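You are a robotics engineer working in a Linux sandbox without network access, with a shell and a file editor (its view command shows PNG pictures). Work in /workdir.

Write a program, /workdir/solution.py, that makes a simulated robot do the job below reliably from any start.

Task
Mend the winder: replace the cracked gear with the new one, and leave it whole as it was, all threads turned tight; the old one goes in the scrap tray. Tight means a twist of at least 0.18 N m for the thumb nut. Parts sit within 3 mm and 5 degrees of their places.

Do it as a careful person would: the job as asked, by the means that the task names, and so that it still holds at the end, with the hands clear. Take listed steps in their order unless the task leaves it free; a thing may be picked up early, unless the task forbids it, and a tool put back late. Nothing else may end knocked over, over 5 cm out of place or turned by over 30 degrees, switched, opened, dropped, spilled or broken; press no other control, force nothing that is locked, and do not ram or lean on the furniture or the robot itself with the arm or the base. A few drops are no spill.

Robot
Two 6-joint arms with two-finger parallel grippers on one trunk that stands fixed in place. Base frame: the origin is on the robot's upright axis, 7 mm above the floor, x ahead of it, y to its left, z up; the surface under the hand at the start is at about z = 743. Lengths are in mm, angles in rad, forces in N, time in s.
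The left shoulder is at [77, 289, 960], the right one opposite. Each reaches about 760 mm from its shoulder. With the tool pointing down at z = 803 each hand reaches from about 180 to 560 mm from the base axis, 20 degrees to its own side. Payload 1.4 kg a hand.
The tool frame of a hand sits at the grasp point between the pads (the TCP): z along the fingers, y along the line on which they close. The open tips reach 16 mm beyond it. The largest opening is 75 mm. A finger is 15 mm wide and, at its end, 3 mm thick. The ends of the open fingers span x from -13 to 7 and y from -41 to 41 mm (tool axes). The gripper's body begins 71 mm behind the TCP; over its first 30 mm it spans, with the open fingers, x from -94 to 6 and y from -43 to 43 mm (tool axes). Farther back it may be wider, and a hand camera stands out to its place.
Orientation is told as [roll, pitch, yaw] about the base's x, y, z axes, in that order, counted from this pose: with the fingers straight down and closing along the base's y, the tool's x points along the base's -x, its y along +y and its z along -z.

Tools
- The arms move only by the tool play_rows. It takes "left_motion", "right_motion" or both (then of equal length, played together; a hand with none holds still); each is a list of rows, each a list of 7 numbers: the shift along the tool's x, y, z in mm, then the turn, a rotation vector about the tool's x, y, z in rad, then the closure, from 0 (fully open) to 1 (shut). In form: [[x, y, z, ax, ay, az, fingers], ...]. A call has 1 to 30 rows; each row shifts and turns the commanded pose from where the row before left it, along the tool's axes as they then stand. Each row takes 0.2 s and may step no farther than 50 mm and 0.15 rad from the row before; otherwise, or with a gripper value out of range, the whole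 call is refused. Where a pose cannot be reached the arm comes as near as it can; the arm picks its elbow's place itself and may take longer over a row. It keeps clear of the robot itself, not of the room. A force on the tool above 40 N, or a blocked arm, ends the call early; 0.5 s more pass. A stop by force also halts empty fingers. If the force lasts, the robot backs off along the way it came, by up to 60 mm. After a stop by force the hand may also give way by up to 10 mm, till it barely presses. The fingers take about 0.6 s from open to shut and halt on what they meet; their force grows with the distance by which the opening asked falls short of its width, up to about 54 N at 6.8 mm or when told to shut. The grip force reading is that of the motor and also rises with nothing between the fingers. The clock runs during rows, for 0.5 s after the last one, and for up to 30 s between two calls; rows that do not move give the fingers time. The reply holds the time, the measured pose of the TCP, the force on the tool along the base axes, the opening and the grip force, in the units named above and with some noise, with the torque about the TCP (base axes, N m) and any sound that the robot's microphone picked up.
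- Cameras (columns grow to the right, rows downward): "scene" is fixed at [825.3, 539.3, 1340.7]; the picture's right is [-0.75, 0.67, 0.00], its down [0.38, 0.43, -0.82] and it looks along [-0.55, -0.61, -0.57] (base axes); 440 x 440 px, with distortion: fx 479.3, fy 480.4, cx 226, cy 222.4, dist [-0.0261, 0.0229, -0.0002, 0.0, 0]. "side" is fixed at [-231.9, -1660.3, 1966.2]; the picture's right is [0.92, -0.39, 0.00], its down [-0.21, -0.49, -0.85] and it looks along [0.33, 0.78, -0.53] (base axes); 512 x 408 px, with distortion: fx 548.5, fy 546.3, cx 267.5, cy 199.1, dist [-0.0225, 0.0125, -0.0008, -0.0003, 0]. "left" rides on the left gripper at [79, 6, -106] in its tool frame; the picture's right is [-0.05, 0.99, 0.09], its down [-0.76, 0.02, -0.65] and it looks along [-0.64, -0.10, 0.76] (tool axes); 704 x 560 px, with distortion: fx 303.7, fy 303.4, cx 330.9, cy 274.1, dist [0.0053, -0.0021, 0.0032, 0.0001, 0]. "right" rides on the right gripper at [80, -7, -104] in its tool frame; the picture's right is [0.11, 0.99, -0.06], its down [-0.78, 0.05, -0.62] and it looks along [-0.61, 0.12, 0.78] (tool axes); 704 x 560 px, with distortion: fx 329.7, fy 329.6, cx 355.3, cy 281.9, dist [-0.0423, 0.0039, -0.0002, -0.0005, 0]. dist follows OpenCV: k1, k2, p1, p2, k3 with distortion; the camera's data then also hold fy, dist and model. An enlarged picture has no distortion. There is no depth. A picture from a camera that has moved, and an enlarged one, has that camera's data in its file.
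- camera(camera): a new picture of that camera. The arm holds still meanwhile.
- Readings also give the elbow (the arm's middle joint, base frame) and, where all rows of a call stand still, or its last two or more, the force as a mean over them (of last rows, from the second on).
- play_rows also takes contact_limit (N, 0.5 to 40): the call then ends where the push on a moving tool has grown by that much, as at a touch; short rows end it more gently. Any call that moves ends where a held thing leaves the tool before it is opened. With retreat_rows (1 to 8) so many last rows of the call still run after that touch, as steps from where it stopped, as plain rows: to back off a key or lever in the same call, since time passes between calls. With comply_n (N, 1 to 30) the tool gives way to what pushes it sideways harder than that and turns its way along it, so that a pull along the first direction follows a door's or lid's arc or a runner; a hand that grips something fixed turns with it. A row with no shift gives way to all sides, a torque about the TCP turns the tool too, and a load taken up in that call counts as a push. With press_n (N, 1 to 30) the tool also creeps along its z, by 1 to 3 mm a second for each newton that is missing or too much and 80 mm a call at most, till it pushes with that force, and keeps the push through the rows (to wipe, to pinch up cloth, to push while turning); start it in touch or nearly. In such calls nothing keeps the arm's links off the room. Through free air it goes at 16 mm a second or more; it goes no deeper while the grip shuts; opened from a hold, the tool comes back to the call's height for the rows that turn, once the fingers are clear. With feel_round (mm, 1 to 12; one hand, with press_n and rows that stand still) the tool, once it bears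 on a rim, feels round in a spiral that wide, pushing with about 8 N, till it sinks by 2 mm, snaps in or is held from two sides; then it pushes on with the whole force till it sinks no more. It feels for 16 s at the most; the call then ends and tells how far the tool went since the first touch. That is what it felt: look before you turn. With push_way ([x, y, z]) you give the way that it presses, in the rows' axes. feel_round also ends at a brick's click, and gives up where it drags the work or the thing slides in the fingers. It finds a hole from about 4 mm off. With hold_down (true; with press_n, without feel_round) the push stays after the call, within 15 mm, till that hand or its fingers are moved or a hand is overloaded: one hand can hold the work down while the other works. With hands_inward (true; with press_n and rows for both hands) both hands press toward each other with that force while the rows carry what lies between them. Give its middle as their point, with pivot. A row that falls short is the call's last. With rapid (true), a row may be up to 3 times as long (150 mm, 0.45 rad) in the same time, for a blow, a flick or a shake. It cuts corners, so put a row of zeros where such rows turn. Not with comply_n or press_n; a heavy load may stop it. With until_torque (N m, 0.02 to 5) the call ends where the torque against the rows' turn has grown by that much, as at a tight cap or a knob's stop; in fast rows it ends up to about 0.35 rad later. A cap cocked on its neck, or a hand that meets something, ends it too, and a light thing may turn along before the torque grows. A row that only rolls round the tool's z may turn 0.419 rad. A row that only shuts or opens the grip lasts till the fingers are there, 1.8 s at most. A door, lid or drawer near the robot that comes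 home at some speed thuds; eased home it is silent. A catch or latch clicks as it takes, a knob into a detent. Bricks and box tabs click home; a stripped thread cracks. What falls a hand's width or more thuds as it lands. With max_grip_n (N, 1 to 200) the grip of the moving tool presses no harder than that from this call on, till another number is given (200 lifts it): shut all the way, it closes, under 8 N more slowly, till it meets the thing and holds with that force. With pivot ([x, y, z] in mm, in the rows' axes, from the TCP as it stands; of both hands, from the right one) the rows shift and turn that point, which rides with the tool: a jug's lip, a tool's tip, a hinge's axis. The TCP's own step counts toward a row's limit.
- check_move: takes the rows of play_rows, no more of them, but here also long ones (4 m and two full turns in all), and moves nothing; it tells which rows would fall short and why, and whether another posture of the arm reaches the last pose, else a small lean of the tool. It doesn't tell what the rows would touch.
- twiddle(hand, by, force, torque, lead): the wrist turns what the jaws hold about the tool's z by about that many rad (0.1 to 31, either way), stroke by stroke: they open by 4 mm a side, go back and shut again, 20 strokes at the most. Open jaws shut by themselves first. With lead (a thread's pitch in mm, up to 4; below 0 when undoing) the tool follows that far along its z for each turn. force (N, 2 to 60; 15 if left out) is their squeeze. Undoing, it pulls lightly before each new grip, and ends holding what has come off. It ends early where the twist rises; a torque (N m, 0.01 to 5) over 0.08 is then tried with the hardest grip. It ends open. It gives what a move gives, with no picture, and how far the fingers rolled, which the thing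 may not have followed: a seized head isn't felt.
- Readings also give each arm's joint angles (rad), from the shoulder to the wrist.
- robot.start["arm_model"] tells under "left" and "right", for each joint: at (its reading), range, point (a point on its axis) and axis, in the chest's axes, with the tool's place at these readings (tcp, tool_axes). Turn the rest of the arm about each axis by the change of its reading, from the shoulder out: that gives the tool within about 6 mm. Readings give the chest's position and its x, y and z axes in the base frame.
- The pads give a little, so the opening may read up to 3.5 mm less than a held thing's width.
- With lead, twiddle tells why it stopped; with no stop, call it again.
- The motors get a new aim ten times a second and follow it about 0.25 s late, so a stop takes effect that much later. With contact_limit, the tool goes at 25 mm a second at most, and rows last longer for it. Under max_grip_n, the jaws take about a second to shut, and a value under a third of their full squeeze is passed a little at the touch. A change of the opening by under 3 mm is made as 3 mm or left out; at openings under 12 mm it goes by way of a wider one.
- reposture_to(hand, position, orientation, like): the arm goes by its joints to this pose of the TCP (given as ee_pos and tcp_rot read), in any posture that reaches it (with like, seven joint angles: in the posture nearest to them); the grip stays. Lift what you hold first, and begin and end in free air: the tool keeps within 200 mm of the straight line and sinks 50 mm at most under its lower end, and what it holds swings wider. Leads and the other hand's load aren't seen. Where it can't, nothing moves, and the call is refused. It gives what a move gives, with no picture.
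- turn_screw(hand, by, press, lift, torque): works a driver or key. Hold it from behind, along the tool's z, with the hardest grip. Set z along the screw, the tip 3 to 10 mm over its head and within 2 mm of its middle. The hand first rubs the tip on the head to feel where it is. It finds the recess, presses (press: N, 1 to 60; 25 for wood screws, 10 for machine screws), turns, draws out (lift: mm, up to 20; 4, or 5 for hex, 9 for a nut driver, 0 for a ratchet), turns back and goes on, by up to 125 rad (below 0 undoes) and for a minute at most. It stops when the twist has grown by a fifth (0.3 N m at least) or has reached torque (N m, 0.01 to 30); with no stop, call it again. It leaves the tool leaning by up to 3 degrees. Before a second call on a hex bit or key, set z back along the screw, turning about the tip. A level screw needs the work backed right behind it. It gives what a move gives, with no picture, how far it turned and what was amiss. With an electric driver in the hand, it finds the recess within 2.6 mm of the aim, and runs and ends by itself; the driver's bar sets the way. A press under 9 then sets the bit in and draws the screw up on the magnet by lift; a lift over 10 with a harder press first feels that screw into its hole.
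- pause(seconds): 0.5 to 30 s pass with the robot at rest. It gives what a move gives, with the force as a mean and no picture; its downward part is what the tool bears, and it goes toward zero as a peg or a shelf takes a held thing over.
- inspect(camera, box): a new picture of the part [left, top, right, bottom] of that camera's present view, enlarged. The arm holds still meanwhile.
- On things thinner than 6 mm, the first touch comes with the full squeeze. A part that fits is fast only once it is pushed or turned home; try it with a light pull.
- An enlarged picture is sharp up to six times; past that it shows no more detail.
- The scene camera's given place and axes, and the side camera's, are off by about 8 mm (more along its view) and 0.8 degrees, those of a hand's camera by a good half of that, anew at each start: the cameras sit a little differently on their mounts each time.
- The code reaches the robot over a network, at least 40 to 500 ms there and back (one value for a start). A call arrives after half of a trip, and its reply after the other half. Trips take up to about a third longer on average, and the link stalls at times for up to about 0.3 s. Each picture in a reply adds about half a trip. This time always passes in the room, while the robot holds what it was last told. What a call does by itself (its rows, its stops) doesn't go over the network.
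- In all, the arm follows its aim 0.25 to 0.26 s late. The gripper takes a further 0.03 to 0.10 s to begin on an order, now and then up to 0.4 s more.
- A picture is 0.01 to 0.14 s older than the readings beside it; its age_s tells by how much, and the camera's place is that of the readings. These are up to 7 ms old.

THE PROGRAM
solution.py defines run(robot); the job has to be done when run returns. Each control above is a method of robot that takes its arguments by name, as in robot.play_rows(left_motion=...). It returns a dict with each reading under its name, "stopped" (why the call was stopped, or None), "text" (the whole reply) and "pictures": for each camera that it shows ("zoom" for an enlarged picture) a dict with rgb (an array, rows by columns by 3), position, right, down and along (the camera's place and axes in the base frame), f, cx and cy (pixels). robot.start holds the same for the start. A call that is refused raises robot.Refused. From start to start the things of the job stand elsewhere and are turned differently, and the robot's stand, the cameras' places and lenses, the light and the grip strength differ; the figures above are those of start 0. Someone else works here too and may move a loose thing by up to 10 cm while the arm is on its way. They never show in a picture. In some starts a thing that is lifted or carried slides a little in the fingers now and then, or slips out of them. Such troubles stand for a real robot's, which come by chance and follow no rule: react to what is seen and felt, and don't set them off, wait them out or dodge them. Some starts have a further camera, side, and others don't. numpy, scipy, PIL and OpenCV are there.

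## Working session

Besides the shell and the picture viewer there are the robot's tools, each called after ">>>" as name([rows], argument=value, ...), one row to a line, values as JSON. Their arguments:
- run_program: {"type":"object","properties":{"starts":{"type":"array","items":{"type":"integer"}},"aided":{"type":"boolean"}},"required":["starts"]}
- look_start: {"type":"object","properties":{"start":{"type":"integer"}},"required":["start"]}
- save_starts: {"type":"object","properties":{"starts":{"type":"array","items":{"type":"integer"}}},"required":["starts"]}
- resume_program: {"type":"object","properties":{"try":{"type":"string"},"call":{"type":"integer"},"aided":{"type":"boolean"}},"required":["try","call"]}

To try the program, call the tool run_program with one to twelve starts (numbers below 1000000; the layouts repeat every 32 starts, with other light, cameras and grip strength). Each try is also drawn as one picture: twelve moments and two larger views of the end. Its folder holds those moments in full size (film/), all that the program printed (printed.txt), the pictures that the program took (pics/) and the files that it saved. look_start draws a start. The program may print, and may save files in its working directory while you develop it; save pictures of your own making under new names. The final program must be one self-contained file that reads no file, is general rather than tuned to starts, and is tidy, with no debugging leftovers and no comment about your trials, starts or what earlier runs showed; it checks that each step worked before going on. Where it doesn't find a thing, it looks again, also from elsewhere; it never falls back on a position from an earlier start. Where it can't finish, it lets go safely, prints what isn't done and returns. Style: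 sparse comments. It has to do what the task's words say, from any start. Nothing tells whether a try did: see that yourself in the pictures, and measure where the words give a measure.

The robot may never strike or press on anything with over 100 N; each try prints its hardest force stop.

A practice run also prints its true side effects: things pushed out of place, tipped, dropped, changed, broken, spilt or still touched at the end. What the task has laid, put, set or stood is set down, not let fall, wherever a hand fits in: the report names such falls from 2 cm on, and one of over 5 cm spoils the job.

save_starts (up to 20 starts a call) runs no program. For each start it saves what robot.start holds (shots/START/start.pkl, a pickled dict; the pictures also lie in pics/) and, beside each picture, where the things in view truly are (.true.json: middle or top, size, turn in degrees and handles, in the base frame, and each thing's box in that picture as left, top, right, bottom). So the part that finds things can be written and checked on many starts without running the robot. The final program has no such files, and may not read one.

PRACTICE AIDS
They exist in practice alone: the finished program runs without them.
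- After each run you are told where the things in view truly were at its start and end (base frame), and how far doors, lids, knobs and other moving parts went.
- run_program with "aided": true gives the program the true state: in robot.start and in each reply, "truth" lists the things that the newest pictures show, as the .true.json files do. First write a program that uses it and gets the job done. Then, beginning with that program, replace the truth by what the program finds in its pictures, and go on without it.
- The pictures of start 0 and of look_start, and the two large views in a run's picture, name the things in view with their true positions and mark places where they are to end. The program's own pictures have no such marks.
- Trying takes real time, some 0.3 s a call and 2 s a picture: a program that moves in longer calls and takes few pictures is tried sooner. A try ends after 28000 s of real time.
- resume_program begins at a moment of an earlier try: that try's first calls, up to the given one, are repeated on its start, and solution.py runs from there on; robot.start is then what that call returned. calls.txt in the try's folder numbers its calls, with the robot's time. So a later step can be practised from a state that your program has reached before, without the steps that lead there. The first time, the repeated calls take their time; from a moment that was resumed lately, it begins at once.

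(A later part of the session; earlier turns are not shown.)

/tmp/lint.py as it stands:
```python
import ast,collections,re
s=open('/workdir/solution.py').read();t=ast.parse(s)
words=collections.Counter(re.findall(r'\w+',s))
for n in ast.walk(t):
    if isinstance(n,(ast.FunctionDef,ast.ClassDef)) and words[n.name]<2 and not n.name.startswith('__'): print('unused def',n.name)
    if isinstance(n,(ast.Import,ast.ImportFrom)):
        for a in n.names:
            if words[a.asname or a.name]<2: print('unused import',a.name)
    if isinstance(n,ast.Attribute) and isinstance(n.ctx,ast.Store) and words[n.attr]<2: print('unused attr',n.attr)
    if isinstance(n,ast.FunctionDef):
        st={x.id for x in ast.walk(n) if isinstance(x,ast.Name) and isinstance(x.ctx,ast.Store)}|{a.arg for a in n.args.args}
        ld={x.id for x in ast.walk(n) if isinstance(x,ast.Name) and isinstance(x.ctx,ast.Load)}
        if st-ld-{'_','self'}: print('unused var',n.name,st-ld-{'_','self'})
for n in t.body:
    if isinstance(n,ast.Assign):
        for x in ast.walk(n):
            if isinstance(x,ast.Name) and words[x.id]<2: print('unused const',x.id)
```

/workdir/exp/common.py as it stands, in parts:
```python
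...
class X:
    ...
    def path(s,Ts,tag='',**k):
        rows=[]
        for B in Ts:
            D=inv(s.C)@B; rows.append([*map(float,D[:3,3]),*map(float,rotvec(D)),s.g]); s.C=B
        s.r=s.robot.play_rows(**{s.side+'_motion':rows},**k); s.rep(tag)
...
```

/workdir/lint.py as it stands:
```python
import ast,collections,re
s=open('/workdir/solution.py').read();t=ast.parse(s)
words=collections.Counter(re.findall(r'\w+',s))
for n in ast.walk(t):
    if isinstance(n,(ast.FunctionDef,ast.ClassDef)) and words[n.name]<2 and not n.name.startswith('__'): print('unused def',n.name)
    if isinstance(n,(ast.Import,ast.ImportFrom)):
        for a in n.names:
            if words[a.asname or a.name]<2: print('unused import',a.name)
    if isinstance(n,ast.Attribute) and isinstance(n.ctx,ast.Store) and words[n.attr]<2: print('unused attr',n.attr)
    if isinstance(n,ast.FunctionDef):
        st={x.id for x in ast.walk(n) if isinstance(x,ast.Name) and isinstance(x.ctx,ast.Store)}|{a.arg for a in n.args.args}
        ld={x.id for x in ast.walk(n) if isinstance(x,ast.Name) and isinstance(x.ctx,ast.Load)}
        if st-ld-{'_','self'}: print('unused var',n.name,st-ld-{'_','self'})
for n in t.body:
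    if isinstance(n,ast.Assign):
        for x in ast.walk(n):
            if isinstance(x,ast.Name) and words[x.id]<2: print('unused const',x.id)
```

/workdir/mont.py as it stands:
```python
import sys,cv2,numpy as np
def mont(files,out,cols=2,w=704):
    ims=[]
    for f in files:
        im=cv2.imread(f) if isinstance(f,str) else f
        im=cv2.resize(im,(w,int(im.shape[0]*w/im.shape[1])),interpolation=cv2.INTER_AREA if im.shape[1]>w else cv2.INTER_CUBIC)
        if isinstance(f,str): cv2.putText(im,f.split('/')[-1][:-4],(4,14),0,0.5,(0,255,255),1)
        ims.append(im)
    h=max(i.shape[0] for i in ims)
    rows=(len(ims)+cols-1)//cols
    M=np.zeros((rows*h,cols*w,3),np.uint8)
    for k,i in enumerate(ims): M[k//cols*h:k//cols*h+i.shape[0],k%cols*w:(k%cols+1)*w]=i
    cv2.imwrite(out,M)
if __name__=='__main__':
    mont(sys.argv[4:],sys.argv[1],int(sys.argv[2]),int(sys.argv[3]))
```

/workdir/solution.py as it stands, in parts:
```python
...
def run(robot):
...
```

>>> run_program(starts=[1061,1062,1063,1064,1065,1068,1072,1075,1076,1079,1080,1081])

```text
start 1061: the program ran to its end; ended at 1408 s after 667 calls; force stops 0; side effects: none; picture: runs/050_start1061/film.png
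truly, at the start (base frame, mm): wool winder base middle [451.0, -74.0, 800.0], turned -104.0 degrees; large gear middle [458.0, -48.0, 791.0], turned -104.0 degrees; new gear middle [463.0, -320.0, 771.0], turned -73.0 degrees; gear bridge middle [451.0, -74.0, 791.0], turned -104.0 degrees; crank middle [457.0, -48.0, 816.0], turned -104.0 degrees; winding cone middle [437.0, -127.0, 840.0], turned -104.0 degrees; thumb nut middle [476.0, 25.0, 805.0], turned -104.0 degrees; cracked gear middle [440.0, -128.0, 791.0], turned -104.0 degrees; scrap tray top [473.0, 261.0, 758.0], turned -75.0 degrees; scrap tray middle [473.0, 261.0, 768.0], turned -75.0 degrees; leaflet middle [664.0, -101.0, 887.0], turned -94.0 degrees
truly, at the end (base frame, mm): wool winder base middle [452.0, -74.0, 800.0], turned -105.0 degrees; large gear middle [459.0, -48.0, 791.0], turned -104.0 degrees; new gear middle [437.0, -127.0, 791.0], turned -105.0 degrees; gear bridge middle [452.0, -75.0, 791.0], turned -105.0 degrees; crank middle [459.0, -48.0, 816.0], turned -104.0 degrees; winding cone middle [438.0, -127.0, 840.0], turned -105.0 degrees; thumb nut middle [478.0, 24.0, 805.0], turned 11.0 degrees; cracked gear middle [474.0, 262.0, 775.0], turned -75.0 degrees; scrap tray top [473.0, 261.0, 758.0], turned -75.0 degrees; scrap tray middle [473.0, 261.0, 768.0], turned -75.0 degrees; pen cap middle [577.0, -452.0, 761.0], turned -51.0 degrees; felt pen middle [624.0, -414.0, 760.0], turned -51.0 degrees
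truly, parts that move: bobbin cover slides from 0 (shut) to 32 (open) mm: 0 at the start, 0 to 0 on the way, 0 at the end; thread tension dial turns from 0 (shut) to 110 (open) degrees: 41.1 at the start, 41.1 to 41.1 on the way, 41.1 at the end; stitch selector dial turns from 0 (shut) to 180 (open) degrees: 60 at the start, 60 to 60 on the way, 60 at the end; stitch length dial turns from 0 (shut) to 200 (open) degrees: 100 at the start, 100 to 100 on the way, 100 at the end; needle position dial turns from 0 (shut) to 48 (open) degrees: 24 at the start, 24 to 24 on the way, 24 at the end; stitch width dial turns from 0 (shut) to 88 (open) degrees: 0 at the start, 0 to 0 on the way, 0 at the end; sewing pedal turns from 0 (shut) to 12 (open) degrees: -0 at the start, -0 to -0 on the way, -0 at the end
The winder is mended and the cracked gear lies in the scrap tray.

start 1062: the program ran to its end; ended at 1456 s after 656 calls; force stops 0; side effects: none; picture: runs/050_start1062/film.png
truly, at the start (base frame, mm): wool winder base middle [471.0, 57.0, 796.0], turned -42.0 degrees; large gear middle [451.0, 75.0, 787.0], turned -42.0 degrees; new gear middle [610.0, -103.0, 767.0], turned -35.0 degrees; gear bridge middle [471.0, 57.0, 788.0], turned -42.0 degrees; crank middle [451.0, 75.0, 813.0], turned -42.0 degrees; winding cone middle [512.0, 21.0, 837.0], turned -42.0 degrees; thumb nut middle [395.0, 125.0, 802.0], turned -42.0 degrees; cracked gear middle [514.0, 23.0, 787.0], turned -42.0 degrees; scrap tray top [320.0, 217.0, 755.0], turned -34.0 degrees; scrap tray middle [320.0, 217.0, 765.0], turned -34.0 degrees; leaflet middle [651.0, 169.0, 883.0], turned -42.0 degrees; thread take-up lever middle [642.0, 332.0, 1023.0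], slid to 0.0 (shut 0.0, open 34.0); fabric swatch middle [336.0, 451.0, 751.0], its own corners [[248.0, 418.0, 751.0], [317.0, 363.0, 751.0], [421.0, 484.0, 751.0], [351.0, 539.0, 751.0]], 100% lying open; bobbin middle [513.0, 386.0, 760.0], turned -42.0 degrees; empty bobbin middle [477.0, 418.0, 760.0], turned -42.0 degrees; empty bobbin middle [441.0, 450.0, 760.0], turned -42.0 degrees
truly, at the end (base frame, mm): wool winder base middle [471.0, 58.0, 796.0], turned -42.0 degrees; large gear middle [451.0, 76.0, 787.0], turned -42.0 degrees; new gear middle [512.0, 22.0, 787.0], turned -41.0 degrees; gear bridge middle [470.0, 58.0, 788.0], turned -42.0 degrees; crank middle [451.0, 75.0, 813.0], turned -42.0 degrees; winding cone middle [512.0, 22.0, 837.0], turned -42.0 degrees; thumb nut middle [395.0, 126.0, 802.0], turned 66.0 degrees; cracked gear middle [321.0, 218.0, 771.0], turned 11.0 degrees; scrap tray top [320.0, 217.0, 755.0], turned -34.0 degrees; fabric swatch middle [336.0, 451.0, 751.0], its own corners [[248.0, 418.0, 751.0], [317.0, 363.0, 751.0], [421.0, 484.0, 751.0], [351.0, 539.0, 751.0]], 100% lying open; fabric swatch middle [239.0, 537.0, 752.0], its own corners [[147.0, 518.0, 752.0], [207.0, 453.0, 753.0], [328.0, 557.0, 751.0], [268.0, 621.0, 751.0]], 100% lying open; scrap tray middle [320.0, 217.0, 765.0], turned -34.0 degrees; empty bobbin middle [441.0, 450.0, 760.0], turned -42.0 degrees; thimble middle [412.0, 516.0, 761.0], turned -30.0 degrees; empty bobbin middle [477.0, 418.0, 760.0], turned -42.0 degrees; bobbin middle [469.0, 482.0, 760.0], turned -42.0 degrees
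truly, parts that move: thread take-up lever slides from 0 (shut) to 34 (open) mm: 0 at the start, 0 to 0 on the way, 0 at the end; thread tension dial turns from 0 (shut) to 110 (open) degrees: 41.1 at the start, 41.1 to 41.1 on the way, 41.1 at the end; needle position dial turns from 0 (shut) to 48 (open) degrees: 24 at the start, 24 to 24 on the way, 24 at the end; stitch selector dial turns from 0 (shut) to 180 (open) degrees: 60 at the start, 60 to 60 on the way, 60 at the end; stitch length dial turns from 0 (shut) to 200 (open) degrees: 100 at the start, 100 to 100 on the way, 100 at the end; stitch width dial turns from 0 (shut) to 88 (open) degrees: 0 at the start, 0 to 0 on the way, 0 at the end
The winder is mended and the cracked gear lies in the scrap tray.

start 1063: the program ran to its end; ended at 1659 s after 630 calls; force stops 0; side effects: none; picture: runs/050_start1063/film.png
truly, at the start (base frame, mm): wool winder base middle [440.0, -82.0, 790.0], turned -39.0 degrees; large gear middle [419.0, -66.0, 781.0], turned -39.0 degrees; new gear middle [633.0, -223.0, 761.0], turned -94.0 degrees; gear bridge middle [440.0, -82.0, 781.0], turned -39.0 degrees; crank middle [419.0, -66.0, 806.0], turned -39.0 degrees; winding cone middle [483.0, -117.0, 830.0], turned -39.0 degrees; thumb nut middle [361.0, -19.0, 795.0], turned -39.0 degrees; cracked gear middle [485.0, -114.0, 781.0], turned -39.0 degrees; scrap tray top [279.0, 155.0, 748.0], turned -40.0 degrees; scrap tray middle [279.0, 155.0, 758.0], turned -40.0 degrees; fabric swatch middle [375.0, 345.0, 745.0], its own corners [[283.0, 325.0, 745.0], [345.0, 261.0, 745.0], [464.0, 367.0, 745.0], [403.0, 430.0, 745.0]], 100% lying open; empty bobbin middle [511.0, 293.0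, 754.0], turned -50.0 degrees; bobbin middle [541.0, 257.0, 754.0], turned -50.0 degrees; empty bobbin middle [480.0, 330.0, 754.0], turned -50.0 degrees; leaflet middle [648.0, 23.0, 877.0], turned -50.0 degrees; bobbin tray middle [527.0, 306.0, 750.0], turned -50.0 degrees
truly, at the end (base frame, mm): wool winder base middle [440.0, -82.0, 790.0], turned -39.0 degrees; large gear middle [419.0, -65.0, 781.0], turned -39.0 degrees; new gear middle [483.0, -116.0, 781.0], turned -40.0 degrees; gear bridge middle [440.0, -82.0, 781.0], turned -39.0 degrees; crank middle [419.0, -65.0, 806.0], turned -39.0 degrees; winding cone middle [484.0, -116.0, 830.0], turned -40.0 degrees; thumb nut middle [361.0, -18.0, 795.0], turned 93.0 degrees; cracked gear middle [280.0, 155.0, 765.0], turned 5.0 degrees; scrap tray top [279.0, 155.0, 748.0], turned -40.0 degrees; fabric swatch middle [291.0, 444.0, 746.0], its own corners [[198.0, 438.0, 745.0], [248.0, 366.0, 746.0], [382.0, 452.0, 745.0], [332.0, 523.0, 745.0]], 100% lying open; fabric swatch middle [375.0, 345.0, 745.0], its own corners [[283.0, 325.0, 745.0], [345.0, 261.0, 745.0], [464.0, 367.0, 745.0], [403.0, 430.0, 745.0]], 100% lying open; empty bobbin middle [480.0, 330.0, 754.0], turned -50.0 degrees; scrap tray middle [279.0, 155.0, 758.0], turned -40.0 degrees; tailor chalk middle [420.0, 550.0, 748.0], turned -30.0 degrees; bobbin middle [511.0, 357.0, 754.0], turned -50.0 degrees; ruler middle [229.0, 615.0, 746.0], turned 34.0 degrees
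truly, parts that move: stitch selector dial turns from 0 (shut) to 180 (open) degrees: 60 at the start, 60 to 60 on the way, 60 at the end
The winder is mended and the cracked gear lies in the scrap tray.

start 1064: the program ran to its end; ended at 1367 s after 646 calls; force stops 0; side effects: none; picture: runs/050_start1064/film.png
truly, at the start (base frame, mm): wool winder base middle [461.0, 3.0, 801.0], turned -99.0 degrees; large gear middle [465.0, 30.0, 792.0], turned -99.0 degrees; new gear middle [456.0, -267.0, 772.0], turned -69.0 degrees; gear bridge middle [461.0, 3.0, 792.0], turned -99.0 degrees; crank middle [465.0, 30.0, 817.0], turned -99.0 degrees; winding cone middle [453.0, -51.0, 841.0], turned -99.0 degrees; thumb nut middle [476.0, 104.0, 806.0], turned -99.0 degrees; cracked gear middle [456.0, -51.0, 792.0], turned -99.0 degrees; scrap tray top [510.0, 274.0, 759.0], turned -66.0 degrees; scrap tray middle [510.0, 274.0, 769.0], turned -66.0 degrees; leaflet middle [687.0, -55.0, 888.0], turned -89.0 degrees
truly, at the end (base frame, mm): wool winder base middle [461.0, 4.0, 801.0], turned -98.0 degrees; large gear middle [465.0, 31.0, 792.0], turned -98.0 degrees; new gear middle [453.0, -50.0, 792.0], turned -98.0 degrees; gear bridge middle [461.0, 4.0, 792.0], turned -99.0 degrees; crank middle [465.0, 30.0, 818.0], turned -98.0 degrees; winding cone middle [453.0, -50.0, 841.0], turned -98.0 degrees; thumb nut middle [476.0, 105.0, 806.0], turned 61.0 degrees; cracked gear middle [511.0, 273.0, 776.0], turned -66.0 degrees; scrap tray top [510.0, 274.0, 759.0], turned -66.0 degrees; scrap tray middle [510.0, 274.0, 769.0], turned -66.0 degrees; pen cap middle [574.0, -413.0, 763.0], turned -32.0 degrees; felt pen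 middle [607.0, -362.0, 762.0], turned -32.0 degrees
truly, parts that move: stitch length dial turns from 0 (shut) to 200 (open) degrees: 100 at the start, 100 to 100 on the way, 100 at the end; stitch selector dial turns from 0 (shut) to 180 (open) degrees: 60 at the start, 60 to 60 on the way, 60 at the end; needle position dial turns from 0 (shut) to 48 (open) degrees: 24 at the start, 24 to 24 on the way, 24 at the end; thread tension dial turns from 0 (shut) to 110 (open) degrees: 41.1 at the start, 41.1 to 41.1 on the way, 41.1 at the end; sewing pedal turns from 0 (shut) to 12 (open) degrees: -0 at the start, -0 to -0 on the way, -0 at the end
The winder is mended and the cracked gear lies in the scrap tray.

start 1065: the program ran to its end; ended at 1571 s after 630 calls; force stops 0; side effects: none; picture: runs/050_start1065/film.png
truly, at the start (base frame, mm): wool winder base middle [465.0, 7.0, 796.0], turned -97.0 degrees; large gear middle [468.0, 34.0, 787.0], turned -97.0 degrees; new gear middle [486.0, -252.0, 767.0], turned -55.0 degrees; gear bridge middle [465.0, 7.0, 787.0], turned -97.0 degrees; crank middle [468.0, 34.0, 812.0], turned -97.0 degrees; winding cone middle [459.0, -48.0, 836.0], turned -97.0 degrees; thumb nut middle [477.0, 108.0, 801.0], turned -97.0 degrees; cracked gear middle [462.0, -48.0, 787.0], turned -97.0 degrees; scrap tray top [528.0, 228.0, 754.0], turned -85.0 degrees; scrap tray middle [528.0, 228.0, 764.0], turned -85.0 degrees; leaflet middle [678.0, -76.0, 883.0], turned -91.0 degrees
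truly, at the end (base frame, mm): wool winder base middle [465.0, 7.0, 796.0], turned -97.0 degrees; large gear middle [469.0, 34.0, 787.0], turned -97.0 degrees; new gear middle [459.0, -47.0, 787.0], turned -94.0 degrees; gear bridge middle [466.0, 8.0, 787.0], turned -97.0 degrees; crank middle [469.0, 34.0, 812.0], turned -97.0 degrees; winding cone middle [458.0, -47.0, 836.0], turned -94.0 degrees; thumb nut middle [478.0, 108.0, 801.0], turned 11.0 degrees; cracked gear middle [530.0, 228.0, 771.0], turned -40.0 degrees; scrap tray top [528.0, 228.0, 754.0], turned -85.0 degrees; scrap tray middle [528.0, 228.0, 764.0], turned -85.0 degrees; pen cap middle [574.0, -482.0, 757.0], turned -18.0 degrees; felt pen middle [593.0, -423.0, 756.0], turned -18.0 degrees; fabric swatch middle [686.0, 347.0, 751.0], its own corners [[604.0, 392.0, 750.0], [608.0, 304.0, 750.0], [767.0, 304.0, 751.0], [763.0, 392.0, 750.0]], 100% lying open
truly, parts that move: stitch length dial turns from 0 (shut) to 200 (open) degrees: 100 at the start, 100 to 100 on the way, 100 at the end; bobbin cover slides from 0 (shut) to 32 (open) mm: 0 at the start, 0 to 0 on the way, 0 at the end; stitch width dial turns from 0 (shut) to 88 (open) degrees: 0 at the start, 0 to 0 on the way, 0 at the end; needle position dial turns from 0 (shut) to 48 (open) degrees: 24 at the start, 24 to 24 on the way, 24 at the end; thread tension dial turns from 0 (shut) to 110 (open) degrees: 41.1 at the start, 41.1 to 41.1 on the way, 41.1 at the end; accessory drawer slides from 0 (shut) to 95 (open) mm: 0 at the start, 0 to 0 on the way, 0 at the end; sewing pedal turns from 0 (shut) to 12 (open) degrees: -0 at the start, -0 to -0 on the way, -0 at the end; feed dog slides from -3 (shut) to 3 (open) mm: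 -0 at the start, -0 to -0 on the way, -0 at the end
The winder is mended and the cracked gear lies in the scrap tray.

start 1068: the program ran to its end; ended at 1736 s after 661 calls; force stops 0; side effects: none; picture: runs/050_start1068/film.png
truly, at the start (base frame, mm): wool winder base middle [366.0, 5.0, 786.0], turned -46.0 degrees; large gear middle [347.0, 25.0, 777.0], turned -46.0 degrees; new gear middle [615.0, -103.0, 757.0], turned -36.0 degrees; gear bridge middle [366.0, 5.0, 777.0], turned -46.0 degrees; crank middle [347.0, 24.0, 802.0], turned -46.0 degrees; winding cone middle [404.0, -34.0, 826.0], turned -46.0 degrees; thumb nut middle [295.0, 78.0, 791.0], turned -46.0 degrees; cracked gear middle [406.0, -32.0, 777.0], turned -46.0 degrees; scrap tray top [254.0, 195.0, 744.0], turned -41.0 degrees; scrap tray middle [254.0, 195.0, 754.0], turned -41.0 degrees; leaflet middle [566.0, 157.0, 873.0], turned -46.0 degrees; thread take-up lever middle [568.0, 320.0, 1012.0], slid to 0.0 (shut 0.0, open 34.0); thread tension dial middle [612.0, 298.0, 1010.0], turned to 41.1 degrees (shut 0.0, open 110.0); bobbin middle [443.0, 383.0, 750.0], turned -46.0 degrees; empty bobbin middle [410.0, 418.0, 750.0], turned -46.0 degrees; needle position dial middle [673.0, 236.0, 1010.0], turned to 24.0 degrees (shut 0.0, open 48.0)
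truly, at the end (base frame, mm): wool winder base middle [366.0, 5.0, 786.0], turned -46.0 degrees; large gear middle [347.0, 25.0, 777.0], turned -46.0 degrees; new gear middle [405.0, -34.0, 777.0], turned -46.0 degrees; gear bridge middle [366.0, 5.0, 777.0], turned -46.0 degrees; crank middle [346.0, 25.0, 802.0], turned -45.0 degrees; winding cone middle [405.0, -34.0, 826.0], turned -46.0 degrees; thumb nut middle [295.0, 79.0, 791.0], turned -175.0 degrees; cracked gear middle [259.0, 196.0, 761.0], turned 3.0 degrees; scrap tray top [256.0, 195.0, 744.0], turned -40.0 degrees; fabric swatch middle [271.0, 461.0, 741.0], its own corners [[181.0, 434.0, 741.0], [247.0, 375.0, 741.0], [358.0, 488.0, 741.0], [293.0, 547.0, 741.0]], 100% lying open; empty bobbin middle [377.0, 452.0, 750.0], turned -46.0 degrees; empty bobbin middle [410.0, 418.0, 750.0], turned -46.0 degrees; bobbin middle [406.0, 482.0, 750.0], turned -46.0 degrees; bobbin tray middle [425.0, 432.0, 746.0], turned -46.0 degrees; bobbin middle [443.0, 383.0, 750.0], turned -46.0 degrees; bobbin middle [440.0, 447.0, 750.0], turned -46.0 degrees
truly, parts that move: thread take-up lever slides from 0 (shut) to 34 (open) mm: 0 at the start, 0 to 0 on the way, 0 at the end; thread tension dial turns from 0 (shut) to 110 (open) degrees: 41.1 at the start, 41.1 to 41.1 on the way, 41.1 at the end; needle position dial turns from 0 (shut) to 48 (open) degrees: 24 at the start, 24 to 24 on the way, 24 at the end; stitch length dial turns from 0 (shut) to 200 (open) degrees: 100 at the start, 100 to 100 on the way, 100 at the end; stitch width dial turns from 0 (shut) to 88 (open) degrees: 0 at the start, 0 to 0 on the way, 0 at the end
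The winder is mended and the cracked gear lies in the scrap tray.

start 1072: the program ran to its end; ended at 1457 s after 659 calls; force stops 0; side effects: none; picture: runs/050_start1072/film.png
truly, at the start (base frame, mm): wool winder base middle [467.0, -44.0, 790.0], turned -51.0 degrees; large gear middle [450.0, -23.0, 781.0], turned -51.0 degrees; new gear middle [693.0, -201.0, 761.0], turned -41.0 degrees; gear bridge middle [467.0, -44.0, 781.0], turned -51.0 degrees; crank middle [449.0, -23.0, 806.0], turned -51.0 degrees; winding cone middle [501.0, -87.0, 830.0], turned -51.0 degrees; thumb nut middle [402.0, 35.0, 795.0], turned -51.0 degrees; cracked gear middle [504.0, -84.0, 781.0], turned -51.0 degrees; scrap tray top [283.0, 194.0, 748.0], turned -51.0 degrees; scrap tray middle [283.0, 194.0, 758.0], turned -51.0 degrees; fabric swatch middle [381.0, 395.0, 745.0], its own corners [[291.0, 368.0, 745.0], [356.0, 309.0, 745.0], [468.0, 422.0, 745.0], [403.0, 481.0, 745.0]], 100% lying open; empty bobbin middle [520.0, 351.0, 754.0], turned -46.0 degrees; bobbin middle [553.0, 317.0, 754.0], turned -46.0 degrees; empty bobbin middle [486.0, 386.0, 754.0], turned -46.0 degrees; leaflet middle [675.0, 91.0, 877.0], turned -46.0 degrees; bobbin tray middle [535.0, 366.0, 750.0], turned -46.0 degrees
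truly, at the end (base frame, mm): wool winder base middle [467.0, -43.0, 790.0], turned -51.0 degrees; large gear middle [450.0, -22.0, 781.0], turned -51.0 degrees; new gear middle [501.0, -86.0, 781.0], turned -51.0 degrees; gear bridge middle [466.0, -43.0, 781.0], turned -51.0 degrees; crank middle [450.0, -22.0, 806.0], turned -51.0 degrees; winding cone middle [501.0, -85.0, 830.0], turned -51.0 degrees; thumb nut middle [402.0, 36.0, 795.0], turned 42.0 degrees; cracked gear middle [284.0, 196.0, 765.0], turned -6.0 degrees; scrap tray top [283.0, 194.0, 748.0], turned -51.0 degrees; fabric swatch middle [381.0, 395.0, 745.0], its own corners [[291.0, 368.0, 745.0], [356.0, 309.0, 745.0], [468.0, 422.0, 745.0], [403.0, 481.0, 745.0]], 100% lying open; fabric swatch middle [291.0, 488.0, 746.0], its own corners [[198.0, 476.0, 745.0], [253.0, 407.0, 746.0], [381.0, 501.0, 745.0], [327.0, 569.0, 745.0]], 100% lying open; scrap tray middle [283.0, 194.0, 758.0], turned -51.0 degrees; empty bobbin middle [486.0, 386.0, 754.0], turned -46.0 degrees; bobbin middle [516.0, 416.0, 754.0], turned -46.0 degrees; empty bobbin middle [520.0, 351.0, 754.0], turned -46.0 degrees; tailor chalk middle [272.0, 633.0, 748.0], turned -25.0 degrees
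truly, parts that move: thread tension dial turns from 0 (shut) to 110 (open) degrees: 41.1 at the start, 41.1 to 41.1 on the way, 41.1 at the end; needle position dial turns from 0 (shut) to 48 (open) degrees: 24 at the start, 24 to 24 on the way, 24 at the end; stitch length dial turns from 0 (shut) to 200 (open) degrees: 100 at the start, 100 to 100 on the way, 100 at the end
The winder is mended and the cracked gear lies in the scrap tray.

start 1075: the program ran to its end; ended at 1584 s after 628 calls; force stops 0; side effects: none; picture: runs/050_start1075/film.png
truly, at the start (base frame, mm): wool winder base middle [473.0, -168.0, 794.0], turned -54.0 degrees; large gear middle [457.0, -146.0, 785.0], turned -54.0 degrees; new gear middle [614.0, -309.0, 765.0], turned -43.0 degrees; gear bridge middle [473.0, -168.0, 785.0], turned -54.0 degrees; crank middle [457.0, -146.0, 810.0], turned -54.0 degrees; winding cone middle [505.0, -212.0, 834.0], turned -54.0 degrees; thumb nut middle [413.0, -85.0, 799.0], turned -54.0 degrees; cracked gear middle [507.0, -210.0, 785.0], turned -54.0 degrees; scrap tray top [301.0, 84.0, 752.0], turned -45.0 degrees; scrap tray middle [301.0, 84.0, 762.0], turned -45.0 degrees; fabric swatch middle [391.0, 279.0, 749.0], its own corners [[298.0, 265.0, 749.0], [355.0, 197.0, 749.0], [481.0, 295.0, 749.0], [424.0, 362.0, 749.0]], 100% lying open; empty bobbin middle [523.0, 218.0, 758.0], turned -54.0 degrees; bobbin middle [551.0, 180.0, 758.0], turned -54.0 degrees; leaflet middle [642.0, -60.0, 881.0], turned -54.0 degrees; empty bobbin middle [494.0, 257.0, 758.0], turned -54.0 degrees; bobbin tray middle [540.0, 231.0, 754.0], turned -54.0 degrees
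truly, at the end (base frame, mm): wool winder base middle [472.0, -167.0, 794.0], turned -54.0 degrees; large gear middle [456.0, -145.0, 785.0], turned -54.0 degrees; new gear middle [504.0, -211.0, 785.0], turned -54.0 degrees; gear bridge middle [472.0, -168.0, 785.0], turned -54.0 degrees; crank middle [456.0, -145.0, 811.0], turned -54.0 degrees; winding cone middle [504.0, -211.0, 834.0], turned -54.0 degrees; thumb nut middle [412.0, -84.0, 799.0], turned 67.0 degrees; scrap tray top [301.0, 84.0, 752.0], turned -45.0 degrees; fabric swatch middle [313.0, 383.0, 750.0], its own corners [[220.0, 383.0, 749.0], [265.0, 308.0, 751.0], [404.0, 385.0, 749.0], [359.0, 459.0, 749.0]], 100% lying open; tailor chalk middle [412.0, 436.0, 752.0], turned 37.0 degrees; fabric swatch middle [391.0, 279.0, 749.0], its own corners [[298.0, 265.0, 749.0], [355.0, 197.0, 749.0], [481.0, 295.0, 749.0], [424.0, 362.0, 749.0]], 100% lying open; ruler middle [264.0, 540.0, 750.0], turned 45.0 degrees; tailor chalk middle [418.0, 526.0, 752.0], turned -37.0 degrees; thimble middle [488.0, 413.0, 759.0], turned -86.0 degrees; empty bobbin middle [494.0, 257.0, 758.0], turned -54.0 degrees; bobbin middle [527.0, 282.0, 758.0], turned -54.0 degrees
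truly, parts that move: bobbin cover slides from 0 (shut) to 32 (open) mm: 0 at the start, 0 to 0 on the way, 0 at the end; thread tension dial turns from 0 (shut) to 110 (open) degrees: 41.1 at the start, 41.1 to 41.1 on the way, 41.1 at the end
The winder is mended and the cracked gear lies in the scrap tray.

start 1076: the program ran to its end; ended at 1595 s after 655 calls; force stops 0; side effects: none; picture: runs/050_start1076/film.png
truly, at the start (base frame, mm): wool winder base middle [429.0, 122.0, 787.0], turned -35.0 degrees; large gear middle [406.0, 138.0, 778.0], turned -35.0 degrees; new gear middle [653.0, 41.0, 758.0], turned -48.0 degrees; gear bridge middle [429.0, 122.0, 779.0], turned -35.0 degrees; crank middle [406.0, 138.0, 804.0], turned -35.0 degrees; winding cone middle [473.0, 91.0, 828.0], turned -35.0 degrees; thumb nut middle [345.0, 181.0, 793.0], turned -35.0 degrees; cracked gear middle [475.0, 93.0, 778.0], turned -35.0 degrees; scrap tray top [214.0, 316.0, 746.0], turned -33.0 degrees; scrap tray middle [214.0, 316.0, 756.0], turned -33.0 degrees; thread take-up lever middle [577.0, 459.0, 1014.0], slid to 0.0 (shut 0.0, open 34.0); leaflet middle [609.0, 300.0, 874.0], turned -34.0 degrees; bobbin middle [441.0, 494.0, 752.0], turned -34.0 degrees; fabric swatch middle [257.0, 533.0, 742.0], its own corners [[174.0, 488.0, 742.0], [251.0, 443.0, 742.0], [336.0, 578.0, 742.0], [259.0, 622.0, 742.0]], 100% lying open; empty bobbin middle [402.0, 521.0, 752.0], turned -34.0 degrees; empty bobbin middle [362.0, 547.0, 752.0], turned -34.0 degrees
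truly, at the end (base frame, mm): wool winder base middle [428.0, 123.0, 787.0], turned -35.0 degrees; large gear middle [406.0, 139.0, 778.0], turned -35.0 degrees; new gear middle [473.0, 92.0, 778.0], turned -35.0 degrees; gear bridge middle [427.0, 123.0, 779.0], turned -35.0 degrees; crank middle [407.0, 139.0, 804.0], turned -35.0 degrees; winding cone middle [474.0, 92.0, 828.0], turned -35.0 degrees; thumb nut middle [345.0, 182.0, 793.0], turned 50.0 degrees; cracked gear middle [230.0, 320.0, 762.0], turned 58.0 degrees; scrap tray top [214.0, 316.0, 746.0], turned -33.0 degrees; scrap tray middle [214.0, 316.0, 756.0], turned -33.0 degrees; fabric swatch middle [257.0, 533.0, 742.0], its own corners [[174.0, 488.0, 742.0], [251.0, 443.0, 742.0], [336.0, 578.0, 742.0], [259.0, 622.0, 742.0]], 100% lying open; bobbin tray middle [413.0, 538.0, 748.0], turned -34.0 degrees; fabric swatch middle [149.0, 604.0, 743.0], its own corners [[60.0, 572.0, 743.0], [129.0, 517.0, 744.0], [234.0, 637.0, 742.0], [166.0, 691.0, 742.0]], 100% lying open; tailor chalk middle [240.0, 684.0, 745.0], turned -2.0 degrees; leaflet middle [609.0, 300.0, 874.0], turned -34.0 degrees; thread tension dial middle [625.0, 447.0, 1011.0], turned to 41.1 degrees (shut 0.0, open 110.0)
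truly, parts that move: thread take-up lever slides from 0 (shut) to 34 (open) mm: 0 at the start, 0 to 0 on the way, 0 at the end; thread tension dial turns from 0 (shut) to 110 (open) degrees: 41.1 at the start, 41.1 to 41.1 on the way, 41.1 at the end; stitch length dial turns from 0 (shut) to 200 (open) degrees: 100 at the start, 100 to 100 on the way, 100 at the end; needle position dial turns from 0 (shut) to 48 (open) degrees: 24 at the start, 24 to 24 on the way, 24 at the end
The winder is mended and the cracked gear lies in the scrap tray.

start 1079: the program ran to its end; ended at 1466 s after 597 calls; force stops 0; side effects: none; picture: runs/050_start1079/film.png
truly, at the start (base frame, mm): wool winder base middle [402.0, -47.0, 786.0], turned -49.0 degrees; large gear middle [385.0, -26.0, 777.0], turned -49.0 degrees; new gear middle [536.0, -154.0, 757.0], turned -54.0 degrees; gear bridge middle [402.0, -47.0, 778.0], turned -49.0 degrees; crank middle [384.0, -26.0, 803.0], turned -49.0 degrees; winding cone middle [439.0, -88.0, 827.0], turned -49.0 degrees; thumb nut middle [335.0, 30.0, 792.0], turned -49.0 degrees; cracked gear middle [441.0, -86.0, 777.0], turned -49.0 degrees; scrap tray top [274.0, 170.0, 745.0], turned -58.0 degrees; scrap tray middle [274.0, 170.0, 755.0], turned -58.0 degrees; leaflet middle [593.0, 121.0, 874.0], turned -48.0 degrees; thread take-up lever middle [600.0, 283.0, 1013.0], slid to 0.0 (shut 0.0, open 34.0); thread tension dial middle [644.0, 261.0, 1011.0], turned to 41.1 degrees (shut 0.0, open 110.0); bobbin middle [478.0, 351.0, 751.0], turned -48.0 degrees; empty bobbin middle [445.0, 386.0, 751.0], turned -48.0 degrees; empty bobbin middle [413.0, 422.0, 751.0], turned -48.0 degrees
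truly, at the end (base frame, mm): wool winder base middle [402.0, -46.0, 786.0], turned -49.0 degrees; large gear middle [385.0, -26.0, 777.0], turned -49.0 degrees; new gear middle [439.0, -87.0, 777.0], turned -51.0 degrees; gear bridge middle [403.0, -46.0, 778.0], turned -49.0 degrees; crank middle [385.0, -26.0, 803.0], turned -49.0 degrees; winding cone middle [439.0, -87.0, 827.0], turned -51.0 degrees; thumb nut middle [335.0, 31.0, 792.0], turned 49.0 degrees; cracked gear middle [274.0, 172.0, 761.0], turned -12.0 degrees; scrap tray top [274.0, 170.0, 745.0], turned -58.0 degrees; fabric swatch middle [308.0, 433.0, 741.0], its own corners [[217.0, 410.0, 741.0], [281.0, 348.0, 741.0], [396.0, 458.0, 741.0], [332.0, 519.0, 741.0]], 100% lying open; empty bobbin middle [413.0, 422.0, 751.0], turned -48.0 degrees; empty bobbin middle [445.0, 386.0, 751.0], turned -48.0 degrees; bobbin middle [444.0, 450.0, 751.0], turned -48.0 degrees; bobbin tray middle [461.0, 400.0, 747.0], turned -48.0 degrees; bobbin middle [476.0, 414.0, 751.0], turned -48.0 degrees; bobbin middle [478.0, 351.0, 751.0], turned -48.0 degrees
truly, parts that move: thread take-up lever slides from 0 (shut) to 34 (open) mm: 0 at the start, 0 to 0 on the way, 0 at the end; thread tension dial turns from 0 (shut) to 110 (open) degrees: 41.1 at the start, 41.1 to 41.1 on the way, 41.1 at the end
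The winder is mended and the cracked gear lies in the scrap tray.

start 1080: the program ran to its end; ended at 1316 s after 575 calls; force stops 0; side effects: none; picture: runs/050_start1080/film.png
truly, at the start (base frame, mm): wool winder base middle [396.0, -40.0, 804.0], turned -57.0 degrees; large gear middle [381.0, -18.0, 795.0], turned -57.0 degrees; new gear middle [545.0, -231.0, 775.0], turned -69.0 degrees; gear bridge middle [396.0, -40.0, 795.0], turned -57.0 degrees; crank middle [381.0, -18.0, 820.0], turned -57.0 degrees; winding cone middle [426.0, -86.0, 844.0], turned -57.0 degrees; thumb nut middle [340.0, 45.0, 809.0], turned -57.0 degrees; cracked gear middle [429.0, -84.0, 795.0], turned -57.0 degrees; scrap tray top [295.0, 243.0, 762.0], turned -66.0 degrees; scrap tray middle [295.0, 243.0, 772.0], turned -66.0 degrees; leaflet middle [621.0, 66.0, 891.0], turned -56.0 degrees; bobbin middle [539.0, 310.0, 768.0], turned -56.0 degrees; fabric swatch middle [383.0, 415.0, 759.0], its own corners [[290.0, 405.0, 759.0], [344.0, 335.0, 759.0], [474.0, 427.0, 759.0], [419.0, 497.0, 759.0]], 100% lying open; empty bobbin middle [512.0, 349.0, 768.0], turned -56.0 degrees; empty bobbin middle [485.0, 389.0, 768.0], turned -56.0 degrees; thread tension dial middle [691.0, 197.0, 1028.0], turned to 41.1 degrees (shut 0.0, open 110.0)
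truly, at the end (base frame, mm): wool winder base middle [396.0, -40.0, 804.0], turned -57.0 degrees; large gear middle [381.0, -18.0, 795.0], turned -57.0 degrees; new gear middle [426.0, -86.0, 795.0], turned -57.0 degrees; gear bridge middle [396.0, -40.0, 795.0], turned -57.0 degrees; crank middle [381.0, -18.0, 820.0], turned -57.0 degrees; winding cone middle [426.0, -86.0, 844.0], turned -57.0 degrees; thumb nut middle [340.0, 46.0, 809.0], turned 31.0 degrees; cracked gear middle [299.0, 247.0, 779.0], turned -66.0 degrees; scrap tray top [295.0, 243.0, 762.0], turned -66.0 degrees; fabric swatch middle [383.0, 415.0, 759.0], its own corners [[290.0, 405.0, 759.0], [344.0, 335.0, 759.0], [474.0, 427.0, 759.0], [419.0, 497.0, 759.0]], 100% lying open; scrap tray middle [295.0, 243.0, 772.0], turned -66.0 degrees; fabric swatch middle [310.0, 522.0, 760.0], its own corners [[216.0, 526.0, 759.0], [259.0, 449.0, 760.0], [401.0, 520.0, 759.0], [359.0, 597.0, 759.0]], 100% lying open; empty bobbin middle [485.0, 389.0, 768.0], turned -56.0 degrees; thimble middle [436.0, 527.0, 769.0], turned -36.0 degrees; empty bobbin middle [512.0, 349.0, 768.0], turned -56.0 degrees; bobbin middle [520.0, 413.0, 768.0], turned -56.0 degrees
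truly, parts that move: thread tension dial turns from 0 (shut) to 110 (open) degrees: 41.1 at the start, 41.1 to 41.1 on the way, 41.1 at the end; needle position dial turns from 0 (shut) to 48 (open) degrees: 24 at the start, 24 to 24 on the way, 24 at the end; stitch length dial turns from 0 (shut) to 200 (open) degrees: 100 at the start, 100 to 100 on the way, 100 at the end; stitch selector dial turns from 0 (shut) to 180 (open) degrees: 60 at the start, 60 to 60 on the way, 60 at the end
The winder is mended and the cracked gear lies in the scrap tray.

start 1081: the program ran to its end; ended at 1625 s after 699 calls; force stops 0; side effects: none; picture: runs/050_start1081/film.png
truly, at the start (base frame, mm): wool winder base middle [511.0, -138.0, 792.0], turned -61.0 degrees; large gear middle [498.0, -115.0, 783.0], turned -61.0 degrees; new gear middle [677.0, -308.0, 763.0], turned -34.0 degrees; gear bridge middle [511.0, -138.0, 784.0], turned -61.0 degrees; crank middle [497.0, -115.0, 809.0], turned -61.0 degrees; winding cone middle [538.0, -186.0, 833.0], turned -61.0 degrees; thumb nut middle [461.0, -49.0, 798.0], turned -61.0 degrees; cracked gear middle [541.0, -184.0, 783.0], turned -61.0 degrees; scrap tray top [383.0, 78.0, 751.0], turned -32.0 degrees; scrap tray middle [383.0, 78.0, 761.0], turned -32.0 degrees; fabric swatch middle [462.0, 299.0, 747.0], its own corners [[369.0, 285.0, 747.0], [425.0, 217.0, 747.0], [552.0, 314.0, 747.0], [495.0, 382.0, 747.0]], 100% lying open; leaflet middle [711.0, -42.0, 880.0], turned -54.0 degrees; empty bobbin middle [565.0, 276.0, 757.0], turned -54.0 degrees; empty bobbin middle [593.0, 237.0, 757.0], turned -54.0 degrees; fabric swatch middle [385.0, 403.0, 748.0], its own corners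 [[291.0, 404.0, 748.0], [337.0, 328.0, 749.0], [476.0, 405.0, 748.0], [431.0, 479.0, 747.0]], 100% lying open; bobbin middle [621.0, 199.0, 757.0], turned -54.0 degrees
truly, at the end (base frame, mm): wool winder base middle [511.0, -138.0, 792.0], turned -60.0 degrees; large gear middle [498.0, -114.0, 783.0], turned -60.0 degrees; new gear middle [538.0, -185.0, 783.0], turned -61.0 degrees; gear bridge middle [511.0, -138.0, 784.0], turned -61.0 degrees; crank middle [498.0, -114.0, 809.0], turned -60.0 degrees; winding cone middle [538.0, -186.0, 833.0], turned -61.0 degrees; thumb nut middle [460.0, -49.0, 798.0], turned 63.0 degrees; cracked gear middle [386.0, 77.0, 767.0], turned -32.0 degrees; scrap tray top [383.0, 78.0, 751.0], turned -32.0 degrees; fabric swatch middle [385.0, 403.0, 748.0], its own corners [[291.0, 404.0, 748.0], [337.0, 328.0, 749.0], [476.0, 405.0, 748.0], [431.0, 479.0, 747.0]], 100% lying open; fabric swatch middle [462.0, 299.0, 747.0], its own corners [[369.0, 285.0, 747.0], [425.0, 217.0, 747.0], [552.0, 314.0, 747.0], [495.0, 382.0, 747.0]], 100% lying open; ruler middle [357.0, 592.0, 748.0], turned 47.0 degrees; thimble middle [527.0, 383.0, 757.0], turned -74.0 degrees; tailor chalk middle [513.0, 521.0, 750.0], turned 24.0 degrees; tailor chalk middle [475.0, 590.0, 750.0], turned -33.0 degrees; empty bobbin middle [565.0, 276.0, 757.0], turned -54.0 degrees
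truly, parts that move: thread take-up lever slides from 0 (shut) to 34 (open) mm: 0 at the start, 0 to 0 on the way, 0 at the end; bobbin cover slides from 0 (shut) to 32 (open) mm: 0 at the start, 0 to 0 on the way, 0 at the end; stitch selector dial turns from 0 (shut) to 180 (open) degrees: 60 at the start, 60 to 60 on the way, 60 at the end
The winder is mended and the cracked gear lies in the scrap tray.
```

```bash
cd /workdir; for d in runs/050_*; do echo $d $(grep " camera" $d/calls.txt | cut -d' ' -f1 | tr '\n' ' '); done; cat > /tmp/s.py <<'E'
import glob,os,sys,subprocess
out=[]
for d in sorted(glob.glob('/workdir/runs/050_*')):
    F=sorted(glob.glob(d+'/pics/*.png'),key=lambda f:int(os.path.basename(f).split('_')[0]))
    K=[i for i,f in enumerate(F) if 'zoom' not in f and int(os.path.basename(f).split('_')[0])>70]
    if K: print(d,[os.path.basename(F[k]) for k in K]); out+=F[K[0]-5:K[0]+2]
    if d.endswith('1075'): last=F[-7:]
subprocess.run(['./py','mont.py','/tmp/m.png','7','280',*out,*last])
E
./py /tmp/s.py; cmp solution.py old/final42.py && cmp solution.py runs/050_start1081/solution.py && ./py lint.py; grep -n "#" solution.py | head -20; grep -n "print(\|^import\|^from" solution.py
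```

```text
runs/050_start1061 7 10 12 21 43 52 56
runs/050_start1062 7 10 12 21 37 45 49 53
runs/050_start1063 7 10 12 21 38 45 49 225
runs/050_start1064 7 10 12 21 42 49 53
runs/050_start1065 7 10 12 21 42 48 52
runs/050_start1068 7 10 20 37 42 46 50
runs/050_start1072 7 10 12 21 38 45 49
runs/050_start1075 7 10 12 21 41 48 52
runs/050_start1076 7 10 12 21 39 44 48 52
runs/050_start1079 7 10 12 21 38 45 49
runs/050_start1080 7 10 12 21 42 48 52
runs/050_start1081 7 10 12 21 41 44 48 52
/workdir/runs/050_start1061 ['073_left.png']
/workdir/runs/050_start1063 ['267_left.png']
450:    # Its sides mirror what lies beside them, so only the top is looked for.
540:        # Joint offsets, sag of the three bends, place of the arm's foot, and play that changes on the way.
1073:        # A part that stays lying has to lie across the arm, where the wrist can tip it.
1101:        # Held far from its middle, the bridge cants and jams on the shafts.
1229:        # The cone's taper lets it hang far lower once it slides.
1407:            # The bridge looks much the same end for end, and shifted along itself.
1544:        # Known things are kept clear by their shapes; their edges and shadows don't count as clutter.
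2:from collections import namedtuple
3:from contextlib import contextmanager, suppress
4:from copy import copy
5:from functools import lru_cache
6:from itertools import accumulate, chain, islice, product, tee
8:import numpy as np
9:import cv2
10:from scipy.linalg import block_diag
11:from scipy.ndimage import maximum_filter1d
12:from scipy.spatial.transform import Rotation
2074:            print(f"Stopped because {trouble}. Not done: {', '.join(name for name, *_ in steps[k:-1])}.")
2079:    print("The winder is mended and the cracked gear lies in the scrap tray.")
```

View /tmp/m.png

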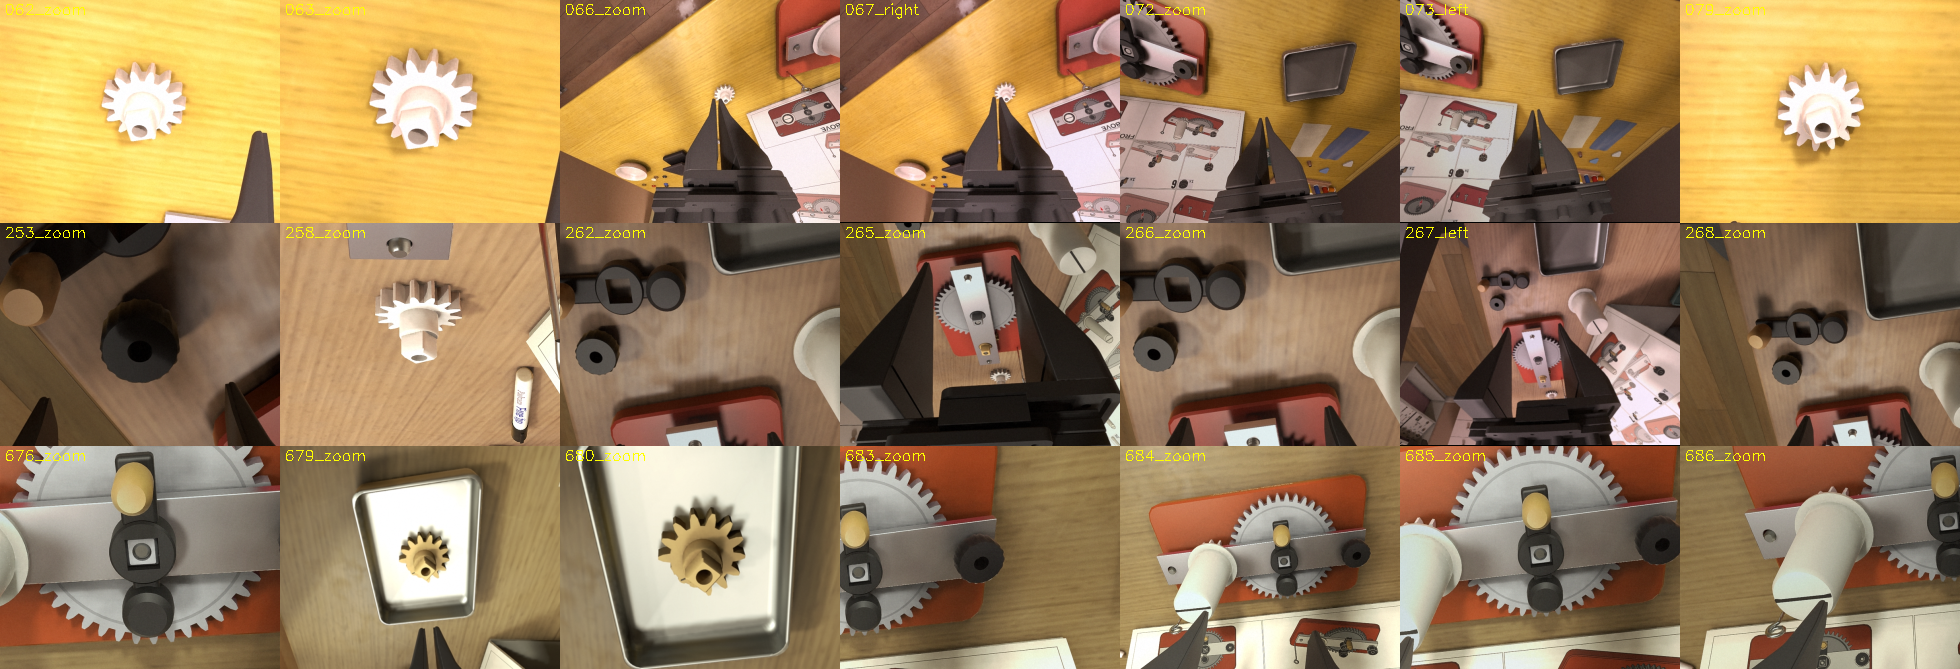

